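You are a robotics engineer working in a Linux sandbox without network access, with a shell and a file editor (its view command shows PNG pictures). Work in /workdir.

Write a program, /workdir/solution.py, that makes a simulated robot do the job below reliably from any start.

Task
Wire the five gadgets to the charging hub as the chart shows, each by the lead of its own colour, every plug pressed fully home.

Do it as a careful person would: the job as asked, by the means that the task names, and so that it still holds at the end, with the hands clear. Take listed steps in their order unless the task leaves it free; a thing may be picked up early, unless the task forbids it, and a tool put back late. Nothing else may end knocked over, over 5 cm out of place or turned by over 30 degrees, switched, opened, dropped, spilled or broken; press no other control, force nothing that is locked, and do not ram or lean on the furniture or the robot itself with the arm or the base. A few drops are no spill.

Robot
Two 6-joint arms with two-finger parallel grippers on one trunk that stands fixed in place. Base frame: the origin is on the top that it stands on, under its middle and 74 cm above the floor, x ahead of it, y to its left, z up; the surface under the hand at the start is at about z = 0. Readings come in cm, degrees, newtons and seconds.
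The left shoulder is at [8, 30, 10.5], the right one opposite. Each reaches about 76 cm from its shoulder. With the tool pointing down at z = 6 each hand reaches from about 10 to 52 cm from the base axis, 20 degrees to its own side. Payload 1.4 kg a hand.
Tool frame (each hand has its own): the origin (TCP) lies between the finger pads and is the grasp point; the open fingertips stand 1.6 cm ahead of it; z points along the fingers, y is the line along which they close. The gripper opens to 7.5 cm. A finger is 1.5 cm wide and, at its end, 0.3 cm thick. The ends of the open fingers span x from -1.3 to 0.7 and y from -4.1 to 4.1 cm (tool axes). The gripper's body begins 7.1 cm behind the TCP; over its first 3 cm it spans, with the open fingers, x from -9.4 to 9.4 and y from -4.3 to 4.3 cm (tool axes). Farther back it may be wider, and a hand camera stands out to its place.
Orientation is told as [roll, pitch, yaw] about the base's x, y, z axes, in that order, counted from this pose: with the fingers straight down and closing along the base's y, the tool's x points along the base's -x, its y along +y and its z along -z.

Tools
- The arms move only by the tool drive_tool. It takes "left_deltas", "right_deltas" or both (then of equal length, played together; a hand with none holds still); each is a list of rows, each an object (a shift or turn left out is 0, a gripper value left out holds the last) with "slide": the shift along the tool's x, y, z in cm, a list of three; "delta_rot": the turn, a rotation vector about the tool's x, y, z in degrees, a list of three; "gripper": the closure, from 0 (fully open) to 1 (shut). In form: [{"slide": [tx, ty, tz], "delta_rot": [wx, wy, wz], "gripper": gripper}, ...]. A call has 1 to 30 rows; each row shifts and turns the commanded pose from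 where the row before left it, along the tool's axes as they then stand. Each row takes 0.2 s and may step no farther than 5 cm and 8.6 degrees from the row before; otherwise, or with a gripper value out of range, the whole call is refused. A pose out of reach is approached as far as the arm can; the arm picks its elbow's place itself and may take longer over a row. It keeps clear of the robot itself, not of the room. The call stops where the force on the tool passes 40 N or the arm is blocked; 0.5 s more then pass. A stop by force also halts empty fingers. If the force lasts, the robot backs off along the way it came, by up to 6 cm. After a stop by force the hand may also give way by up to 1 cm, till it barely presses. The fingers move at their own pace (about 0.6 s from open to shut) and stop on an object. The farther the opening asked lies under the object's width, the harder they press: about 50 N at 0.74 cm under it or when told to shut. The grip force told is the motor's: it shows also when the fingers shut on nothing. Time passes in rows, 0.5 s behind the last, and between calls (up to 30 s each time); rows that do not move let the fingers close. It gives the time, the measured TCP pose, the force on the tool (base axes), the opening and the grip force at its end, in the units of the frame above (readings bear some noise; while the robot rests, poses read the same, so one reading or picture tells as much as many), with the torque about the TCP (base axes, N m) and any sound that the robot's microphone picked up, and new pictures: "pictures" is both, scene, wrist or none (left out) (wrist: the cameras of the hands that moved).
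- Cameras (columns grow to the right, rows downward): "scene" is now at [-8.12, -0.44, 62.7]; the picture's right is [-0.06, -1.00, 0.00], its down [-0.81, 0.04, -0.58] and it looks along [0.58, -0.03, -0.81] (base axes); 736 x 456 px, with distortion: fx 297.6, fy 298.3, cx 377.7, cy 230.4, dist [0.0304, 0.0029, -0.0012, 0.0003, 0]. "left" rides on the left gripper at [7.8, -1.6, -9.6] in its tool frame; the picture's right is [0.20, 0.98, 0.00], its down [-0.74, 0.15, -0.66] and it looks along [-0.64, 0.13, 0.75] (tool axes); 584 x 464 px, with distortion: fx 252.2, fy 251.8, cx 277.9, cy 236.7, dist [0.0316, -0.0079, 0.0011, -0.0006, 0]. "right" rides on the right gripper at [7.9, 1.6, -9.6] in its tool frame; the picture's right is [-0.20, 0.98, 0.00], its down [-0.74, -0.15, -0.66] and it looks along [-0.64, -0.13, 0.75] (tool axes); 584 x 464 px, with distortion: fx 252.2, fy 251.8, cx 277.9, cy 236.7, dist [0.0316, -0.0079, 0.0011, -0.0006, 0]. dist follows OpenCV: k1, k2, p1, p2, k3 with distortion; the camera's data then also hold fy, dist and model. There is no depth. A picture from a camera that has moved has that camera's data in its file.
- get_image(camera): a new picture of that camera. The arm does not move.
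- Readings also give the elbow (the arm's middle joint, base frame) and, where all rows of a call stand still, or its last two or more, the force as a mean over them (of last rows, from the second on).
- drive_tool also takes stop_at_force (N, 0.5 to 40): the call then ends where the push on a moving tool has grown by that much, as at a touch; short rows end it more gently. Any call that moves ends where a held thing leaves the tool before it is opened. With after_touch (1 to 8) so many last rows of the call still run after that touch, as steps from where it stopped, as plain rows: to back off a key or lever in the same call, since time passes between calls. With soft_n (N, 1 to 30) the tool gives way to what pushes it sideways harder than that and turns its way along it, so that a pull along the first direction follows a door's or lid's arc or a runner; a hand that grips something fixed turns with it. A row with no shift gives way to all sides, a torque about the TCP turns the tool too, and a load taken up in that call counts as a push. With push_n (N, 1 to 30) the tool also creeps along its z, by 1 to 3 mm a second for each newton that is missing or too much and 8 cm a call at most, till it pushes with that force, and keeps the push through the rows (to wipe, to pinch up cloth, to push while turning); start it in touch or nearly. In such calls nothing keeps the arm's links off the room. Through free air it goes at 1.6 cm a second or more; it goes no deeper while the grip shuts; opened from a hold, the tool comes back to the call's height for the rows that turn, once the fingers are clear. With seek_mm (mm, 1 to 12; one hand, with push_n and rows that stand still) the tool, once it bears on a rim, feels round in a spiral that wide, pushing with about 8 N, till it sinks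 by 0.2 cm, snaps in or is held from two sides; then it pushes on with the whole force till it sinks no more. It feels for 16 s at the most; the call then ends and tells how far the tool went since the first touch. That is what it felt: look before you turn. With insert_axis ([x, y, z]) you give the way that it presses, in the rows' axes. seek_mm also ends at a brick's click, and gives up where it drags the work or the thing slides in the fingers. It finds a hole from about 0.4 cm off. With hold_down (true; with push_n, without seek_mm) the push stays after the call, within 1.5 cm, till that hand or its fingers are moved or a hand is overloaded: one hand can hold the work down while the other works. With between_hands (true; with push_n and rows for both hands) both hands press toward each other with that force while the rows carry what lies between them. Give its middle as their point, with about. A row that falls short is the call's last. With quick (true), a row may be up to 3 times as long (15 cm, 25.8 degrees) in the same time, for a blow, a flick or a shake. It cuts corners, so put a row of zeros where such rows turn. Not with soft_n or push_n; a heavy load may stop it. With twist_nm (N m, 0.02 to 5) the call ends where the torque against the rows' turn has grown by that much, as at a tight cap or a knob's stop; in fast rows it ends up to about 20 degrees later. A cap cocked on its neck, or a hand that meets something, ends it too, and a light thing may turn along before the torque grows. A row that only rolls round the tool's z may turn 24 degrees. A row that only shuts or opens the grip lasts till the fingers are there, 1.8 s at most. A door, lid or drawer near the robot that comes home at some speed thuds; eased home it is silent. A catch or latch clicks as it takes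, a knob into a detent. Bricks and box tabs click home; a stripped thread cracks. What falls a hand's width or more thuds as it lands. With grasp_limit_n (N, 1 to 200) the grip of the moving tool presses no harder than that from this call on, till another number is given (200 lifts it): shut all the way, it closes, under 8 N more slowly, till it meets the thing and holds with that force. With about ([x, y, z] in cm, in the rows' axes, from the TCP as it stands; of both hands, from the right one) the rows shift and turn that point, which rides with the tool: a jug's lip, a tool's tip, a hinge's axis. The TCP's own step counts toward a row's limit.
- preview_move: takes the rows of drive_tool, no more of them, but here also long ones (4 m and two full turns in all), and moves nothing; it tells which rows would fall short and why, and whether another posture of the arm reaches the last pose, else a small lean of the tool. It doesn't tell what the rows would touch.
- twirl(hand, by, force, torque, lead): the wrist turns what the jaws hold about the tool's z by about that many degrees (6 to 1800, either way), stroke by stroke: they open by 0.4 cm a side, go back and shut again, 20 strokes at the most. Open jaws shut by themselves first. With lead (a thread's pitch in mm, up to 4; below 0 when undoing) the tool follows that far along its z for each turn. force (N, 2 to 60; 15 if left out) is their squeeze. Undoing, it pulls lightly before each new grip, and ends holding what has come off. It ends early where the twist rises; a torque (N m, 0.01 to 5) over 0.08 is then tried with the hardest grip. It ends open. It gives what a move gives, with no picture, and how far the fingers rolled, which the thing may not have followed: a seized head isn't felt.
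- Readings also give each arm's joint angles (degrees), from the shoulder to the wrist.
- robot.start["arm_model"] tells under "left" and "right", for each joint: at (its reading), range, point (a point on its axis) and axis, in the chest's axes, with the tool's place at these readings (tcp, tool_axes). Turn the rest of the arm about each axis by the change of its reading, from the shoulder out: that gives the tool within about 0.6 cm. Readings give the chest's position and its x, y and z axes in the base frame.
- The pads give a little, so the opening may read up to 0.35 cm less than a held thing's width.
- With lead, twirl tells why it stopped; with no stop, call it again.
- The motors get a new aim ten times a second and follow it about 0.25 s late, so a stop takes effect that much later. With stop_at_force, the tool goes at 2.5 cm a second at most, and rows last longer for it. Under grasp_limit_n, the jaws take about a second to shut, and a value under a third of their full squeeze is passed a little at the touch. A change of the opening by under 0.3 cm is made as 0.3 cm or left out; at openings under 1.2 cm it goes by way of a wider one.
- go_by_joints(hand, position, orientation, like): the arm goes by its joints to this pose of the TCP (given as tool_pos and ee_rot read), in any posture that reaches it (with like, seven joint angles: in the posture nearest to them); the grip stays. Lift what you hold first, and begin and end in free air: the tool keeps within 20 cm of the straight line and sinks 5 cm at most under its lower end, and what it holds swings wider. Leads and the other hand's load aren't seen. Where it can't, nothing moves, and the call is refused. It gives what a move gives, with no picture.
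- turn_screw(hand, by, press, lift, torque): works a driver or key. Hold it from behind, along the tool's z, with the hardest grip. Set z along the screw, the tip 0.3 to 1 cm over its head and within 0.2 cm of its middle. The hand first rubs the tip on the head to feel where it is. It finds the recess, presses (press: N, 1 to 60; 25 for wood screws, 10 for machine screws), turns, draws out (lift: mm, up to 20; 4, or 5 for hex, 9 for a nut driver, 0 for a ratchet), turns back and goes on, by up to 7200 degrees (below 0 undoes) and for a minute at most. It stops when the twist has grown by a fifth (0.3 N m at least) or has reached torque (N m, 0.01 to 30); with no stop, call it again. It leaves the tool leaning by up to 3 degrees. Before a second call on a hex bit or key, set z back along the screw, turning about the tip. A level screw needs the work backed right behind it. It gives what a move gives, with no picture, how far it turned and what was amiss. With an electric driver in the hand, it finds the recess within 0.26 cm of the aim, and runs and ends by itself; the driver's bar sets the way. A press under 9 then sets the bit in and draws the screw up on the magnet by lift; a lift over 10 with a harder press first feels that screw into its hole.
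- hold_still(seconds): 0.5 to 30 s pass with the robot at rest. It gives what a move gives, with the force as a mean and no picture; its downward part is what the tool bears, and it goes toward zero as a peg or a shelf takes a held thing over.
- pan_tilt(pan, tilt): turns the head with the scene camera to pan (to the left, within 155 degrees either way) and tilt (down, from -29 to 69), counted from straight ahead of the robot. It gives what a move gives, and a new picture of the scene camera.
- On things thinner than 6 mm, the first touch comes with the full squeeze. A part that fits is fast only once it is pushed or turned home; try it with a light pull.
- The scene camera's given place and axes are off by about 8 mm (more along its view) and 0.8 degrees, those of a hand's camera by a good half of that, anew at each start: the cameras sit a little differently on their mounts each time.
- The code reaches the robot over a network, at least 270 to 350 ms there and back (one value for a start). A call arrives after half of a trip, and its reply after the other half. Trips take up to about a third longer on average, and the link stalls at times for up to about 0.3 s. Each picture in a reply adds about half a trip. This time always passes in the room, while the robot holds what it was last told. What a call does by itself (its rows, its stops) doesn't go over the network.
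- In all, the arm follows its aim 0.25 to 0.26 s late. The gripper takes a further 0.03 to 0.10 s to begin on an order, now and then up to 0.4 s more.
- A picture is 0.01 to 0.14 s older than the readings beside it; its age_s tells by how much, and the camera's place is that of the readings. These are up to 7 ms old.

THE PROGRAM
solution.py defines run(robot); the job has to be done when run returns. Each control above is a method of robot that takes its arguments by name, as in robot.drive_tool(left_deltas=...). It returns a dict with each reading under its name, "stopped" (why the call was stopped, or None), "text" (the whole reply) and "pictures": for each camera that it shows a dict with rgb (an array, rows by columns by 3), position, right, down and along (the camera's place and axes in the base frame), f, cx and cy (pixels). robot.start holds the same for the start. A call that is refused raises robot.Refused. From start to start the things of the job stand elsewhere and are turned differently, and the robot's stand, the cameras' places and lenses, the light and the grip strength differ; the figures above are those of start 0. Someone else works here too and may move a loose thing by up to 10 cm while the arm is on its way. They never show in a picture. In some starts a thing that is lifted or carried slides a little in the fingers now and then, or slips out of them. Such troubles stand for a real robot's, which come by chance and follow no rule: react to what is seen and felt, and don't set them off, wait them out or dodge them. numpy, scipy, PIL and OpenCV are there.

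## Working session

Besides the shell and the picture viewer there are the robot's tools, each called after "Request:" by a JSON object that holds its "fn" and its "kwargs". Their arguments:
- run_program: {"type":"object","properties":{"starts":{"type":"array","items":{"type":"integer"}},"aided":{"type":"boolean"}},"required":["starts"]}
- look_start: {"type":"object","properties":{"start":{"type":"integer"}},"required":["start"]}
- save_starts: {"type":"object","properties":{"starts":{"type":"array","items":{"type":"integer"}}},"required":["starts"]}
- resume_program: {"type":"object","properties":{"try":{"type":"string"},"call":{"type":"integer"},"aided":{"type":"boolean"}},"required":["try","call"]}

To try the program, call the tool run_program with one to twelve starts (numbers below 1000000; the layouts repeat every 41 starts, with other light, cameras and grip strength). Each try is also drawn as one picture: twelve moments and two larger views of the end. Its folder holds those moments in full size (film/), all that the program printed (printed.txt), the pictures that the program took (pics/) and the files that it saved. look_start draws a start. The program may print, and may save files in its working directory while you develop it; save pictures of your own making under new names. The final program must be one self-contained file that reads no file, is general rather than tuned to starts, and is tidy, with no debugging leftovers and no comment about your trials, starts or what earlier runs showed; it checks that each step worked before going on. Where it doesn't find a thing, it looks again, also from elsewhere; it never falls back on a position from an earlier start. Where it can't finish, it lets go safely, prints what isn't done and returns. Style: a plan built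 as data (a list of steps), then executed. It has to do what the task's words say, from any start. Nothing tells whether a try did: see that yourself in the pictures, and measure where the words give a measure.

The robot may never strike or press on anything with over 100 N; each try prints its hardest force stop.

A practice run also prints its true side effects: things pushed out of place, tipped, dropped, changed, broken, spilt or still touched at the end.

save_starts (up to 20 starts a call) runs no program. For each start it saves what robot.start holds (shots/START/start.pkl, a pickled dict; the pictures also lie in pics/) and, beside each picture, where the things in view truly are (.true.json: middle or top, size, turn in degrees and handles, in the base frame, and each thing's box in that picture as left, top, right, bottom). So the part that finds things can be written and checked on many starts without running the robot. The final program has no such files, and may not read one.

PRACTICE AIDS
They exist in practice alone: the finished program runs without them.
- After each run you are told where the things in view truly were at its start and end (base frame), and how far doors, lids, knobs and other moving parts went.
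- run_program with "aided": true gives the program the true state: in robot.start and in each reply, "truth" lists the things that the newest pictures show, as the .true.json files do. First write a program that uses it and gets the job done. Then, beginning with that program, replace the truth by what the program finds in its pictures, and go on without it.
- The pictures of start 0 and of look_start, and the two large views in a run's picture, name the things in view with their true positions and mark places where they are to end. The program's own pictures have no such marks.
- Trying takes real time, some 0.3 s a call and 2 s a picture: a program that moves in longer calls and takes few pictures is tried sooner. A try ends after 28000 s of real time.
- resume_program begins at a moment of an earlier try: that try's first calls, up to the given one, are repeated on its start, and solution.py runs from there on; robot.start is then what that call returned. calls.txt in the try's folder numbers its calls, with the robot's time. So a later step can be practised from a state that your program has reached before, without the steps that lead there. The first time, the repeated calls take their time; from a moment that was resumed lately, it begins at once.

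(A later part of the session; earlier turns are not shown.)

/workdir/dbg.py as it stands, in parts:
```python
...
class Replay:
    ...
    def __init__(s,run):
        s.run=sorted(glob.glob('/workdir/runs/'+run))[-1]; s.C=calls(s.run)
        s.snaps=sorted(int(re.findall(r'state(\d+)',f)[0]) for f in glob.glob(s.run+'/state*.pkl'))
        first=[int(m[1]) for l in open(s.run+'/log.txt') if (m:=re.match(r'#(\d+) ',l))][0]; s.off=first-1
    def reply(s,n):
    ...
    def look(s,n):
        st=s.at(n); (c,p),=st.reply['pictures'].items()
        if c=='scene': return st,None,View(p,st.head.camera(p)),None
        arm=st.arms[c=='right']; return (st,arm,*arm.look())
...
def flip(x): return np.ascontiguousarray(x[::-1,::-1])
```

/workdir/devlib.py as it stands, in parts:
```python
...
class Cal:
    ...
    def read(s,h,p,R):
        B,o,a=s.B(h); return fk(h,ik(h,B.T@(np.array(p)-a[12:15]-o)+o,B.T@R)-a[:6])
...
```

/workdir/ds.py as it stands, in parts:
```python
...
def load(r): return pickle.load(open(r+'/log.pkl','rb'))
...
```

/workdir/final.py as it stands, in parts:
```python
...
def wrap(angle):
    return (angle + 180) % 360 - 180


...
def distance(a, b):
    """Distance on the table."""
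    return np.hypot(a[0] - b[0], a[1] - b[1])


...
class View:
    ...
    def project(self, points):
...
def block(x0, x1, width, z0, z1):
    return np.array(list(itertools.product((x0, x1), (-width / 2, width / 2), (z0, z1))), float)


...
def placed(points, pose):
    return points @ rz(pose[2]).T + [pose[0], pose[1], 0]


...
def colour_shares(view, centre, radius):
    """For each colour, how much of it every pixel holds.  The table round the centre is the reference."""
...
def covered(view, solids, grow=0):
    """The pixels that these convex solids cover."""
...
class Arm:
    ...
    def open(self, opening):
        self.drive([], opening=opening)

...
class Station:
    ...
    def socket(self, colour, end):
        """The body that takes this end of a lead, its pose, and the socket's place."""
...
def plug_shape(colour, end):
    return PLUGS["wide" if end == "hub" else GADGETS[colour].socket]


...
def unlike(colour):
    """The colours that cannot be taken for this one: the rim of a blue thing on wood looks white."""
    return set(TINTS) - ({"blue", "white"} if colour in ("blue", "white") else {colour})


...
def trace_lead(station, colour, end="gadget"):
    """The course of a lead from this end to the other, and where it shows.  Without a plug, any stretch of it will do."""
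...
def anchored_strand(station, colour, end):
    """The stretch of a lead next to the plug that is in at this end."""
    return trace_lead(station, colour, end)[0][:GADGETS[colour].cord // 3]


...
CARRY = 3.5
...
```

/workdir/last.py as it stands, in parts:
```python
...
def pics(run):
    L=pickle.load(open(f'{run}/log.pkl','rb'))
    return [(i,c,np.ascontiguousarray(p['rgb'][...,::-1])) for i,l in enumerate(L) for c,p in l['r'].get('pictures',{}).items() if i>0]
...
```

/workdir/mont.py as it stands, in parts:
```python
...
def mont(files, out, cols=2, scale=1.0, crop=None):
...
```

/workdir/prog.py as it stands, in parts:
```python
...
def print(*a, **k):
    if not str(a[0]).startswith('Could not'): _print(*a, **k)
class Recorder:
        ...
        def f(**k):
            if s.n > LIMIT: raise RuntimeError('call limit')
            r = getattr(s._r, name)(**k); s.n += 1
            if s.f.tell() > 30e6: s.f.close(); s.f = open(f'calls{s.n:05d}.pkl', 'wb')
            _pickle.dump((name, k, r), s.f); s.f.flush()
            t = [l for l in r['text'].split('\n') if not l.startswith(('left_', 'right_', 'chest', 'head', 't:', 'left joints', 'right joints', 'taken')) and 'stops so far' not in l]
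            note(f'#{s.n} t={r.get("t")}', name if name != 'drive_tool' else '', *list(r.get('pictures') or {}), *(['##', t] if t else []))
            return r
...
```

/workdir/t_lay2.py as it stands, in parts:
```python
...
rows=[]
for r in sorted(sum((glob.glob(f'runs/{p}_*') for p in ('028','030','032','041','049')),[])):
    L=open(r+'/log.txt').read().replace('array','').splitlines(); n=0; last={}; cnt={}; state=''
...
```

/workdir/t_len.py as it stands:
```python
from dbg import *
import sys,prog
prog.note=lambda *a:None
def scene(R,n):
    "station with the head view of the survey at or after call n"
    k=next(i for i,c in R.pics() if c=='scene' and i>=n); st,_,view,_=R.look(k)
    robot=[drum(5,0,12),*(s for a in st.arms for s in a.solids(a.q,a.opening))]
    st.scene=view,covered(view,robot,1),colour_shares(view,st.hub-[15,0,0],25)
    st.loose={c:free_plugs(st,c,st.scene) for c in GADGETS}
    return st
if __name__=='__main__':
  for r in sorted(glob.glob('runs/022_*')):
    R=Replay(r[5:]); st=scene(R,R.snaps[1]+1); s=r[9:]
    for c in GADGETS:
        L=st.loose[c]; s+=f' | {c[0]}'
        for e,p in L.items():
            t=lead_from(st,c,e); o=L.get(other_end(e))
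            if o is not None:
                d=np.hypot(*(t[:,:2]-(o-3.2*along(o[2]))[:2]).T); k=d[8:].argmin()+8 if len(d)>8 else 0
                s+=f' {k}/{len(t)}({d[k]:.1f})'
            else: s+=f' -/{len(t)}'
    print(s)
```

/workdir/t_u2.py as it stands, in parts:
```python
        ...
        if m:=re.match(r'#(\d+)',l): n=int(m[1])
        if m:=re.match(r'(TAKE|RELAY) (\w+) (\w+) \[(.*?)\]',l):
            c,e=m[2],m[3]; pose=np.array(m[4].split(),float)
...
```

```bash
cd /workdir && cat > t_cov.py <<'E'
from t_len import *
import pickle
out=[]
for r in sorted(sum((glob.glob(f'runs/{p}_*') for p in sys.argv[2:]),[])):
    R=Replay(r[5:]); L=open(r+'/log.txt').read().replace('array','').splitlines(); n=0; crossed={}
    for i,l in enumerate(L):
        if m:=re.match(r'#(\d+)',l): n=int(m[1])
        if m:=re.match(r'(TAKE|RELAY) (\w+) (\w+)',l): what=m.groups()
        if m:=re.match(r'close look \[(.*?)\] (.*)',l):
            pose=np.array(m[1].split(),float); F=[f for f in eval(m[2]) if np.hypot(*f[0][:2])<1.5 and abs(wrap(f[0][2]))<25]
            if F: pose=pose+F[0][0]
            _,c,e=what; shape=plug_shape(c,e)
            st,arm,view,hidden=R.look(n); sh=colour_shares(view,pose*[1,1,0],14)
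            mask=covered(view,[placed(block(-2.6,-0.1,shape.width-0.6,0.5,shape.height-0.1),pose)])&~hidden
            if not mask.any(): continue
            v={k:float((sh[k][mask]>0.45).mean()) for k in unlike(c)}; k=max(v,key=v.get)
            w=next((x for x in L[i:i+40] if x.startswith(('width','TROUBLE'))),'')
            u,vv=view.project(placed(np.array([[-1.3,0,.5]]),pose))[0].astype(int)
            im=cv2.copyMakeBorder(view.rgb,70,70,70,70,0)[vv:vv+140,u:u+140,::-1]
            out.append((v[k],k,f'{r[5:8]}_{r[-3:]}:{n}',c,e,w,flip(im)))
pickle.dump(out,open(sys.argv[1],'wb')); print(len(out))
E
(timeout 570 python3 t_cov.py v/cov1.pkl 049 032 & timeout 570 python3 t_cov.py v/cov2.pkl 041 030; wait)
cat > t_cov2.py <<'E'
from dbg import *
import pickle
O=sorted(pickle.load(open('v/cov1.pkl','rb'))+pickle.load(open('v/cov2.pkl','rb')),key=lambda o:-o[0])
print([round(o[0],2) for o in O[:70]])
ims=[]
for o in O[:40]:
    im=cv2.resize(o[6],(230,230)); cv2.putText(im,f'{o[2]} {o[0]:.2f} {o[1][0]}/{o[3][0]}',(2,14),0,.5,(0,0,255),1);cv2.putText(im,o[5][:20],(2,225),0,.5,(0,0,255),1); ims.append(im)
mont(ims,'v/a.png',8,1.0)
E
python3 t_cov2.py
```

```text
287
309
[1.0, 1.0, 1.0, 1.0, 1.0, 1.0, 1.0, 1.0, 0.99, 0.98, 0.3, 0.28, 0.24, 0.17, 0.15, 0.14, 0.12, 0.11, 0.1, 0.1, 0.09, 0.08, 0.06, 0.04, 0.03, 0.02, 0.01, 0.01, 0.01, 0.01, 0.0, 0.0, 0.0, 0.0, 0.0, 0.0, 0.0, 0.0, 0.0, 0.0, 0.0, 0.0, 0.0, 0.0, 0.0, 0.0, 0.0, 0.0, 0.0, 0.0, 0.0, 0.0, 0.0, 0.0, 0.0, 0.0, 0.0, 0.0, 0.0, 0.0, 0.0, 0.0, 0.0, 0.0, 0.0, 0.0, 0.0, 0.0, 0.0, 0.0]
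```

View /workdir/v/a.png

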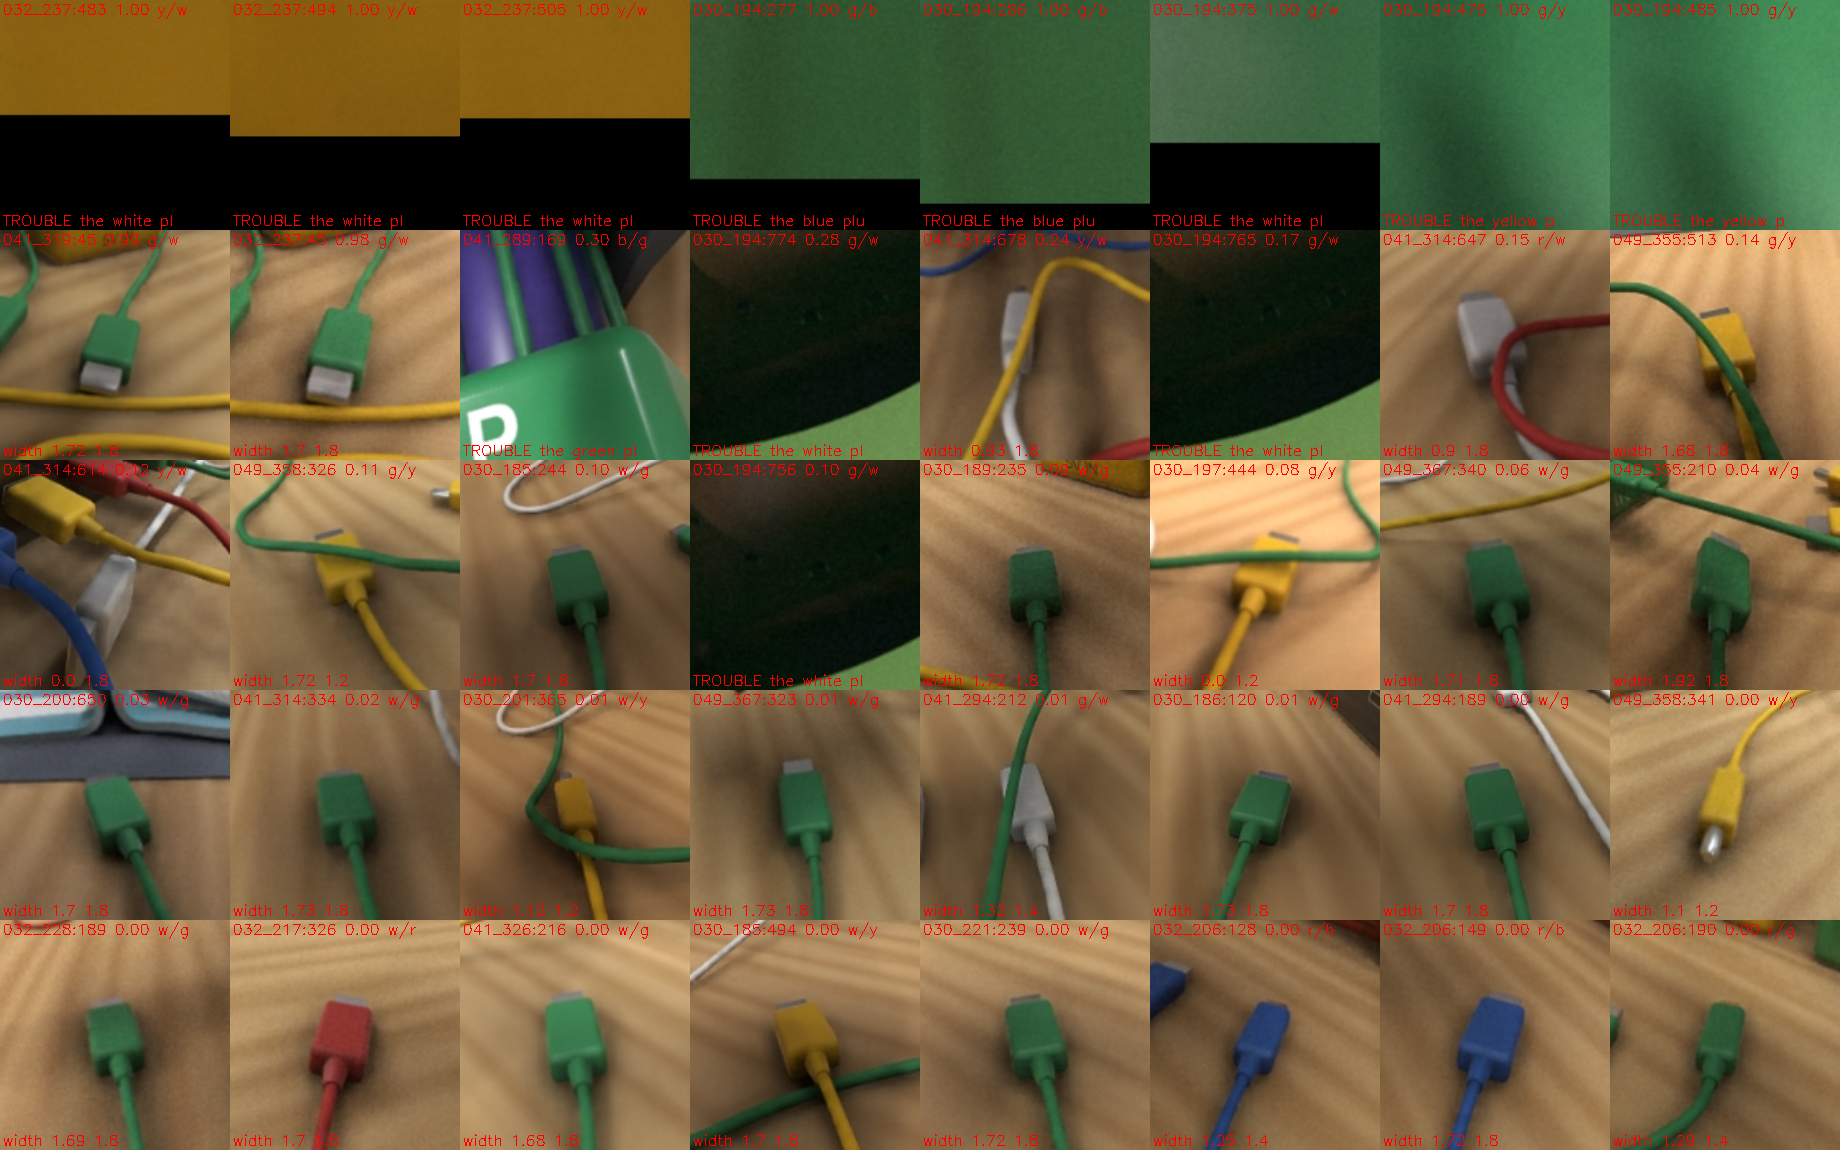

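```bash
cd /workdir && python3 lg.py 049_start355 585 617 | grep -v "  gadget\|  plugs" | cut -c1-150; grep -n -A62 "^def put_down" parts/p7_gadgets.py | cut -d- -f2- ; grep -n -A22 "def let_go" parts/p6_station.py | cut -d- -f2-; grep -n -A10 "^def backed_off" parts/p5_motion.py | cut -d- -f2-
```

```text
585 #585 t=1500.9 right
585 r 8 [ 22.28 -16.83 11.74] [-0.1 -0.4 1. -1.5 0.3 -0.7] [0. 0.4 1. ] 7.5
585 check_gadget green [ 0.14 -0.22] 0.49 21827
586 r 5 [ 27.83 -16.66 8.61] [-0.1 0.5 0.8 -1.2 -0.3 -0.5] [-1.8 0.6 1.2] 7.5
587 r 3 [ 30.41 -16.33 7.39] [-0.1 0.7 0.8 -1.5 -0.1 -0.5] [-1.7 -0.1 0.6] 7.5
588 r 1 [ 30.43 -16.2 7.35] [-0.2 0.4 0.7 -0.9 0.1 0.1] [-1.3 0. 0.7] 6.9
588 gadget width 6.9 [ 0.01 0.1 -0.05]
589 r 6 [ 30.09 -16.6 8.37] [ 0. -1.1 -2.4 -3.4 1.8 0.2] [ 0.2 -0.5 -7.4] 6.88
589 weight 3.5534233625693017 [-0.33 -0.29 0.97]
590 r 1 [ 30.26 -16.48 8.75] [ 0.1 -0.6 -2.1 -4.9 2. 0.3] [-0.5 -0.4 -6.1] 6.88
590 weight 4.700472886625146 [-0.16 -0.17 1.35]
591 r 1 [ 30.57 -16.26 9.36] [ 0.1 -0.8 -2.1 -4.8 1.5 0.1] [ 1.9 -1.2 -6.7] 6.88
591 weight 4.448676997938461 [0.15 0.04 1.96]
592 r 24 [ 44.98 -31.36 8.92] [ 0.1 -0.7 -2.1 -6.1 0.8 0. ] [-2.7 1.2 -4.8] 6.08
593 r 13 [ 45.6 -31.34 8.59] [ 0.1 1.3 1.1 0.2 2. -0.9] [-3.3 -0.9 6.1] 6.06
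594 r 1 [ 45.28 -31.56 7.78] [ 0.1 0.9 0.5 -0.1 1.1 -0.4] [-1.6 0.2 2.6] 7.48
595 r 1 [ 45.47 -31.65 7.7 ] [ 0.2 1. 0.7 0.7 1.3 -0.3] [-1.1 0.5 3.7] 7.48
596 r 6 [ 41.91 -32.33 7.5 ] [-0.4 -0.8 0.5 1. 0.3 0.1] [ 3.5 1.6 -0.9] 7.5
597 r 4 [ 36. -33.57 9.13] [-0.3 -1.5 -1.3 -3.8 -0.9 -0.2] [ 0.5 0.4 -6.1] 7.5
598 r 1 [ 35.96 -33.56 9.06] [-0.3 -1.5 -1.4 -3.8 -0.9 -0.2] [1.3 0.9 0.4] 7.42
599 r 20 [ 45.23 -32.07 7.73] [ 0.4 0.8 -0.7 -1.8 0.1 1.2] [-5.7 -0.9 0.5] 7.4
600 r 1 [ 45.45 -31.84 7.65] [ 0.2 0.1 -0.7 -0.7 0.4 0.5] [-1.2 -1.5 -0.4] 7.5
601 r 3 [ 45.56 -31.93 7.71] [ 0.2 0.6 0.5 0. -0.2 0.3] [-1.9 -0.2 1.3] 7.5
602 r 6 [ 41.98 -32.52 7.84] [-0.7 -0.8 0.5 0.3 -0.7 -0.2] [ 3.6 -0.2 0.3] 7.5
603 r 4 [ 36.02 -33.49 9.29] [-0.3 -1.5 -1.8 -3.5 -0.9 -0.4] [ 1. 0.1 -5.8] 7.5
604 r 1 [ 36. -33.5 9.26] [-0.3 -1.5 -1.8 -3.6 -0.9 -0.2] [1.1 1. 0.7] 7.44
605 r 20 [ 45.58 -32.07 8.38] [ 0.4 1. -0.8 -0.9 0.4 1.2] [-5.5 -1.1 -0.3] 7.42
606 r 1 [ 45.54 -32.17 8.43] [ 0.7 1.1 -0.8 -1. 0.9 1.7] [ 0.6 -0.8 -0.5] 7.5
607 r 4 [ 45.64 -31.95 7.74] [0.2 0.4 0.5 0.1 0.2 0.4] [ 0. -0.1 0.4] 7.5
608 r 6 [ 42.02 -32.59 7.98] [-0.2 -1.1 0.4 0.7 0. 0.2] [ 3.5 1.6 -1.1] 7.5
609 r 4 [ 36.23 -33.44 9.71] [-0.3 -1.4 -1.9 -3.2 -0.8 -0.2] [ 0.1 0. -5.5] 7.5
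610 r 1 [ 36.24 -33.42 9.65] [-0.4 -1.5 -1.9 -3.2 -0.9 -0.2] [-0.4 0.9 -0.5] 7.44
610  raise a gadget sticks in the right hand
610 TROUBLE a gadget sticks in the right hand
611 r 4 [ 36.15 -33.45 9.63] [ 0. -0.4 -0.7 -1.3 -0.1 0.2] [ 0.9 -0.5 0.1] 7.44
612 r 1 [ 36.12 -33.43 9.6 ] [ 0. -0.4 -0.7 -1.4 -0.1 0.1] [ 0.9 0.1 -3. ] 7.5
613 r 5 [ 29.2 -35.35 9.71] [-0.5 -1. -1.1 -1.9 -1.7 -0.4] [ 1.6 2. -4.2] 7.5
613 STEP stand the gadgets against the rail
614 r 6 [ 31.66 -29.96 28.56] [ 0.4 -0.5 -1.8 -2.5 0.8 0.6] [-1.1 -0.8 -7.9] 7.5
615 #615 t=1559.5 go_by_joints
616 r 10 [ 28.2 -29.96 57.36] [ 0.9 -1. -1.3 -7.5 0.9 0.1] [ 0.3 -1.1 -5.6] 7.5
616 SNAP 616
617 #617 t=1563.6 pan_tilt scene ## ['heard: thud']
617 slots {'blue': ([47.21, 21.21, 0. ]), 'red': ([48.46, 33.6 , 0. ]), 'white': ([ 48.21, -11.85, 0. ]), 'yellow': ([ 47.36, -20.65, 0. ]), 'green': 
617 CARRY green [ 22.29 -31.27 -38.58] [ 36.06 -29.85 0. ] left [ 0.64 -0.64 -0.42]
132:def put_down(arm, put, after, opening):
    """Sets a gadget down, backs off and feels whether the hand is empty.  A lid may jam between the open fingers."""
    for _ in range(3):
        arm.move(*put, push=(0 * UP, FINGER_HEEL), step=0.6)
        arm.open(opening)
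        arm.move(put[0] - 0.4 * UP, put[1], push=(0 * UP, FINGER_HEEL), step=0.6)
        arm.move(*backed_off(put, 3.5), step=0.8)
        arm.move(*after, step=2.0)
        arm.shut(opening - 1)
        if not arm.squeezes:
            return
    raise Trouble(f"a gadget sticks in the {arm.hand} hand")


def carry_gadget(station, colour, goal, arm, hold, thickness, before, after, path):
    pose, opening = station.gadgets[colour], min(OPENING, thickness + 3)
    taken = tool_at(pose, hold)
    arm.travel(arm.model.joints(*before), station.room(), opening=opening, look=True)
    seen = check_gadget(station, arm, colour)
    if colour not in station.measured:
        across = taken[1][:, 1]
        taken = taken[0] + across * ((seen - pose) @ across), taken[1]
    arm.settle(*drawn_back(taken, 3), within=0.15, step=1.5)
    arm.move(*taken, step=1.0)
    arm.shut()
    note("gadget width", arm.opening, arm.pose[0] - taken[0])  #DEV
    if abs(arm.opening - thickness) > 0.6:
        raise Trouble(f"the {GADGETS[colour].name} was missed")
    middle = (5 * UP - hold[0]) @ hold[1]
    weight = 3.0
    for _ in range(3):
        arm.move(taken[0] + LIFT * UP, taken[1], push=(weight * UP, middle), step=1.0)
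        weight = np.clip(arm.exerted(UP, middle), 0, 14)
        note("weight", weight, arm.pose[0] - taken[0])  #DEV
    arm.follow(path, push=(weight * UP, middle), step=1.5)
    if arm.opening < thickness - 0.6:
        raise Trouble(f"the {GADGETS[colour].name} has slipped")
    station.gadgets[colour], station.pushes[colour] = goal, 0
    put_down(arm, tool_at(goal, hold), after, opening)


def pushing_pose(x, y, rise=0.0):
    """The tool's pose with the front of its fingertips at this place."""
    axes = aim(0, PUSH_TILT)
    return np.array([x, y, 2.7 + rise]) - axes @ FINGER_FRONT, axes


def plan_push(station, colour, slot, leeway):
    """An arm that can push a gadget straight back into its slot, and the place to begin at, or None."""
    pose, body = station.gadgets[colour], GADGETS[colour]
    if abs(squared_y(body, pose) - slot[1]) > 0.4 * leeway ** 2 or abs(pose[2]) > 18 * leeway or pose[0] > slot[0] + 1:
        return None
    if min(room_for(station, colour, place) for place in np.linspace(pose, slot, 6)) < -0.3 * leeway ** 2:
        return None
    start = np.array([body_hull(body, pose)[:, 0].min() - 2, face_middle(body, pose)[1]])
    poses = [pushing_pose(*start - [1, 0], 5), *(pushing_pose(*place) for place in np.linspace(start, face_middle(body, slot)[:2], 4))]
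    for arm in sorted(station.arms, key=lambda arm: distance(arm_base(arm.hand), slot)):
        if arm.reaches(poses, station.room(without=[colour]), 0.1, 4.5):
            return arm, start
    return None


def push_gadget(station, colour, slot, arm, start):
158:    def let_go(self):
        """Sets down whatever a hand holds and lifts the hand clear."""
        for arm in self.arms:
            if not arm.parked and self.hub is not None:
                with contextlib.suppress(Trouble):
                    arm.let_go(self.room(floor=-5))

    def socket(self, colour, end):
        """The body that takes this end of a lead, its pose, and the socket's place."""
        if end == "hub":
            body, pose, offset = HUB, self.hub, PORT_OFFSETS[self.ports[colour]]
        else:
            body, pose, offset = GADGETS[colour], self.gadgets[colour], 0
        return body, pose, placed(np.array([-body.depth / 2, offset, SOCKET_HEIGHT]), pose)
56:def backed_off(pose, by):
    """The tool's pose so far back from a grip.  A flat hand goes level: rising, it would catch under a lid."""
    position, axes = pose
    return position - by * (along(bearing(axes[:, 2])) if tilt_of(axes) > 60 else axes[:, 2]), axes


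def joint_line(start, goal, step=3.0):
    count = int(abs(goal - start).max() / step) + 1
    return [start + (goal - start) * k / count for k in range(1, count + 1)]
```

```bash
cd /workdir && sed -n 1,60p parts/p7_gadgets.py; sed -n 215,270p parts/p7_gadgets.py; grep -n -A24 "    def let_go" parts/p5_motion.py | cut -d- -f2-
```

```text
# ---------------------------------------------------------------- standing the gadgets against the rail

# From the hub outward on either side: each gadget, and how far from the hub's middle it may stand.
ROWS = {1: (("blue", 20.0), ("red", 30.5)), -1: (("white", 21.0), ("yellow", 30.5), ("green", 40.5))}
# How each may be taken: the thickness between the fingers, the height of the TCP, the hand's headings and its tilts.
FROM_ABOVE = (90, -90), (0, 15, 30, 42)
FROM_ROUND = (0, 15, -15, 30, -30, 45, -45, 60, -60, 75, -75, 90, -90), (65,)
HOLDS = {"red": [(6.0, 6.4, *FROM_ABOVE)],
         "white": [(6.5, 8.9, *FROM_ABOVE)],
         "blue": [(5.5, 12.9, (0,), (65, 50)), (0.7, 13.3, *FROM_ABOVE)],  # its handle, by the ends or by the sides
         "yellow": [(6.2, 7.4, *FROM_ROUND)],
         "green": [(6.6, 7.4, *FROM_ROUND)]}
FARTHEST_SOCKET = 73.4  # to the side
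LIFT = 1.8
PUSH_TILT = 45
FINGER_FRONT = np.array([-1.3, 0, 1.6])
FINGER_HEEL = np.array([0.7, 0, 1.6])


def face_middle(body, pose):
    return placed(np.array([-body.depth / 2, 0, 0]), pose)


def squared_y(body, pose):
    """Where a gadget comes to stand when a push on its face has turned it square."""
    return 0.7 * face_middle(body, pose)[1] + 0.3 * pose[1]


def slots(station):
    """A place at the rail for each gadget: within reach of its lead and of an arm, and as near as can be to where it stands."""
    places = {}
    for side, row in ROWS.items():
        edge = HUB.width / 2 + HUB_TAB
        too_far = max(side * station.hub[1] + row[-1][1] - FARTHEST_SOCKET, 0)
        for colour, farthest in row:
            body = GADGETS[colour]
            out = side * (squared_y(body, station.gadgets[colour]) - station.hub[1])
            out = max(min(out, farthest - too_far), edge + 0.7 + body.width / 2)
            places[colour] = np.array([rail_x(station.hub) - body.depth / 2, station.hub[1] + side * out, 0])
            edge = out + body.width / 2
    return places


def stands_at(station, colour, slot, leeway=1.0):
    """Whether a gadget stands in its slot.  Once it has been pushed there, that counts for more than the head's measure."""
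    leeway += 0.6 * min(station.pushes[colour], 2)
    return (abs(station.gadgets[colour] - slot) < leeway * np.array([0.5, 0.8, 2.5])).all()


def outline_points(body, pose, heights=(0, 5.8)):
    corners = body_hull(body, pose)[[0, 2, 6, 4]]
    return np.vstack([np.linspace(a, b, 5, endpoint=False) + z * UP
                      for a, b in zip(corners, np.roll(corners, -1, 0)) for z in heights])


def room_for(station, colour, pose):
    """The gap that a gadget would have to the other gadgets and the hub at this pose."""
    points = outline_points(GADGETS[colour], pose)
def next_push(station, places, leeway=1.0):
    """A gadget that can be pushed into its slot, the slot and the plan.  Or None."""
    for colour in astray(station, places):
        plan = plan_push(station, colour, places[colour], leeway)
        if plan:
            return colour, places[colour], *plan
    return None


def next_carry(station, places):
    """A gadget that can be set down before its slot, the nearer the better, that goal and the plan.  Or None.

    One that is lifted over the rail hangs askew, so it rather comes down well away from the rail and from its neighbour.
    """
    choices = [(colour, (-3, 3 * np.sign(places[colour][1] - station.hub[1]), heading)) for heading in (0, -12, 12)
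               for colour in astray(station, places) if station.gadgets[colour][0] > rail_x(station.hub)]
    choices += [(colour, (-gap, 0, 0)) for gap in (1, 4, 11, 15) for colour in astray(station, places)]
    for colour, offset in choices:
        pose, goal = station.gadgets[colour], places[colour] + offset
        in_line = abs(squared_y(GADGETS[colour], pose) - goal[1]) < 0.4 and abs(pose[2]) < 4
        if room_for(station, colour, goal) > 0.2 and not (in_line and goal[0] - 5 < pose[0] < places[colour][0] + 1):
            plan = plan_carry(station, colour, goal)
            if plan:
                return colour, goal, *plan
    return None


def stand_gadgets(station, colours=tuple(GADGETS)):
    """Stands gadgets square against the rail, so that the rail takes the push of their plugs."""
    clearings, moves = 0, dict.fromkeys(GADGETS, 0)
    while max(moves.values()) < 6:
        survey_plugs(station)
        places = {colour: place for colour, place in slots(station).items() if colour in colours}
        note("slots", places)  #DEV
        if not astray(station, places):
            return
        push = next_push(station, places)
        carry = None if push else next_carry(station, places)
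        if carry:
            colour, goal = carry[:2]
            if clearings < 4 and clear_way(station, [box_round(GADGETS[colour], place) for place in (goal, places[colour])]):
                clearings += 1
                continue
            note("CARRY", colour, station.gadgets[colour], goal, carry[2].hand, carry[3][1][:, 2])  #DEV
            carry_gadget(station, *carry)
            moves[colour] += 1
        push = push or next_push(station, places, 1.0 if carry else 2.2)
        if not (push or carry):
            break
        while push:
            note("PUSH", push[0], station.gadgets[push[0]], push[1], push[2].hand)  #DEV
            push_gadget(station, *push)
            moves[push[0]] += 1
            push = next_push(station, places)
    raise Trouble("the gadgets do not stand against the rail")
263:    def let_go(self, room):
        position, axes = self.pose
        if self.squeezes:
            with contextlib.suppress(Trouble):
                self.move(position * [1, 1, 0] + self.rest_height * UP, axes, step=1.0)
        self.open(min(self.opening + 1.6, OPENING))
        position, axes = self.pose
        margin = min(0, room.clearance(self, self.q, self.opening)) - 0.1
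        up, back = [7 * UP], [backed_off(self.pose, 7)[0] - position, -9 * axes[:, 2]]
        for shift in (back + up if tilt_of(axes) > 48 else up + back) + [2 * UP - 6 * along(0)]:
            path = self.straight((position + shift, axes))
            if self.is_clear(path, room, margin):
                with contextlib.suppress(Trouble):
                    return self.follow(path, step=2.0)

    def fold(self):
        """Goes from near READY to PARKED.  The move by joints leaves the command exactly known again."""
        position, axes = forward(self.hand, READY)
        orientation = Rotation.from_matrix(axes @ DOWN).as_euler("xyz", degrees=True)
        self.station.call("go_by_joints", hand=self.hand, position=position.tolist(), orientation=orientation.tolist())
        self.told = READY
        self.drive([PARKED])
        self.parked, self.trail = True, []

    def way_home(self, room):
```

```bash
cd /workdir && cat > t_amb.py <<'E'
from t_len import *
for r in sorted(sum((glob.glob(f'runs/{p}_*') for p in ('030','032','041','049')),[])):
    R=None; L=open(r+'/log.txt').read().replace('array','').splitlines(); n=0
    for i,l in enumerate(L):
        if m:=re.match(r'#(\d+)',l): n=int(m[1])
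        if m:=re.match(r'TUG (\w+) hub \[(.*?)\] \[(.*?)\] \[(.*?)\]',l):
            c=m[1]; R=R or Replay(r[5:]); k=max(i for i,c in R.pics() if c=='scene' and i<=n); st=scene(R,k)
            if (c,'gadget') not in st.plugged: continue
            pose,spot,shift=(np.array(x.split(),float) for x in m.groups()[1:])
            course,shown=trace_lead(st,c,'hub'); A=anchored_strand(st,c,'gadget'); j=np.hypot(*(course-spot).T[:2]).argmin()
            d=np.linalg.norm(course[:j+1,None,:2]-A[:,:2],axis=2).min(1); a=st.socket(c,'gadget')[2]
            nx=next((x[:28] for x in L[i+1:] if re.match('TROUBLE|TUG|TAKE|RELAY|CARRY|PUSH',x)),'')
            print(r[5:8],r[-3:],n,c,'together',(d<0.9).sum(),'of',j,'dist',round(distance(spot,a),1),'->',round(distance(spot+shift,a),1),nx)
E
timeout 570 python3 t_amb.py
```

```text
030 186 332 red together 0 of 2 dist 13.6 -> 18.4 RELAY red hub [ 27.94  43.89
030 192 418 yellow together 0 of 3 dist 19.7 -> 22.2 TROUBLE the left arm stopped
030 192 647 red together 0 of 2 dist 30.7 -> 20.8 TAKE red hub [ 21.95  66.03 
032 206 429 red together 0 of 2 dist 30.7 -> 20.3 TAKE red hub [ 22.71  65.49 
032 217 308 red together 0 of 2 dist 30.0 -> 21.1 TAKE red hub [ 19.77  65.1  
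032 237 239 green together 0 of 2 dist 36.8 -> 40.5 TROUBLE the left arm stopped
032 237 251 green together 0 of 3 dist 36.2 -> 40.4 TAKE green hub [29.25  2.11 
041 292 426 red together 0 of 2 dist 32.0 -> 22.0 TAKE red hub [ 19.36  63.43 
041 300 383 red together 0 of 2 dist 32.2 -> 22.1 TAKE red hub [ 20.21  65.79 
041 322 289 white together 0 of 3 dist 8.7 -> 22.2 TAKE white hub [ 32.23 -14.7
049 331 506 yellow together 0 of 14 dist 21.7 -> 29.0 CARRY yellow [ 43.33 -22.23 
049 332 451 red together 0 of 2 dist 27.9 -> 21.2 TAKE red hub [ 24.56  25.34 
049 345 280 red together 11 of 11 dist 16.8 -> 26.6 PUSH red [39.83 21.85 10.53]
049 345 307 red together 11 of 15 dist 19.8 -> 25.0 TUG red hub [41.39 24.14 21.
049 345 322 red together 6 of 12 dist 18.6 -> 27.4 CARRY red [41.14 19.57 17.41
049 345 360 red together 7 of 14 dist 19.1 -> 25.0 CARRY red [42.87 19.51 12.41
049 345 393 red together 12 of 33 dist 14.1 -> 23.4 CARRY red [39.25 18.15 25.54
049 345 431 red together 9 of 26 dist 21.5 -> 23.8 TROUBLE the fingers have not
049 345 446 red together 9 of 15 dist 19.7 -> 25.6 CARRY red [42.15 19.22  9.28
049 345 485 red together 6 of 15 dist 20.8 -> 25.4 TUG red hub [38.26 22.58 38.
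049 345 500 red together 6 of 12 dist 19.2 -> 25.2 CARRY red [42.65 19.52 19.1 
049 345 537 red together 9 of 13 dist 18.1 -> 27.9 TROUBLE the left arm stopped
049 345 550 red together 4 of 15 dist 21.2 -> 24.8 TAKE red hub [36.74 21.78 48
049 355 235 green together 0 of 2 dist 9.6 -> 22.1 TROUBLE the fingers have not
049 355 247 green together 0 of 2 dist 8.1 -> 19.7 TAKE green hub [ 35.48 -21.4
049 355 309 green together 0 of 1 dist 45.0 -> 35.1 TROUBLE the fingers have not
```

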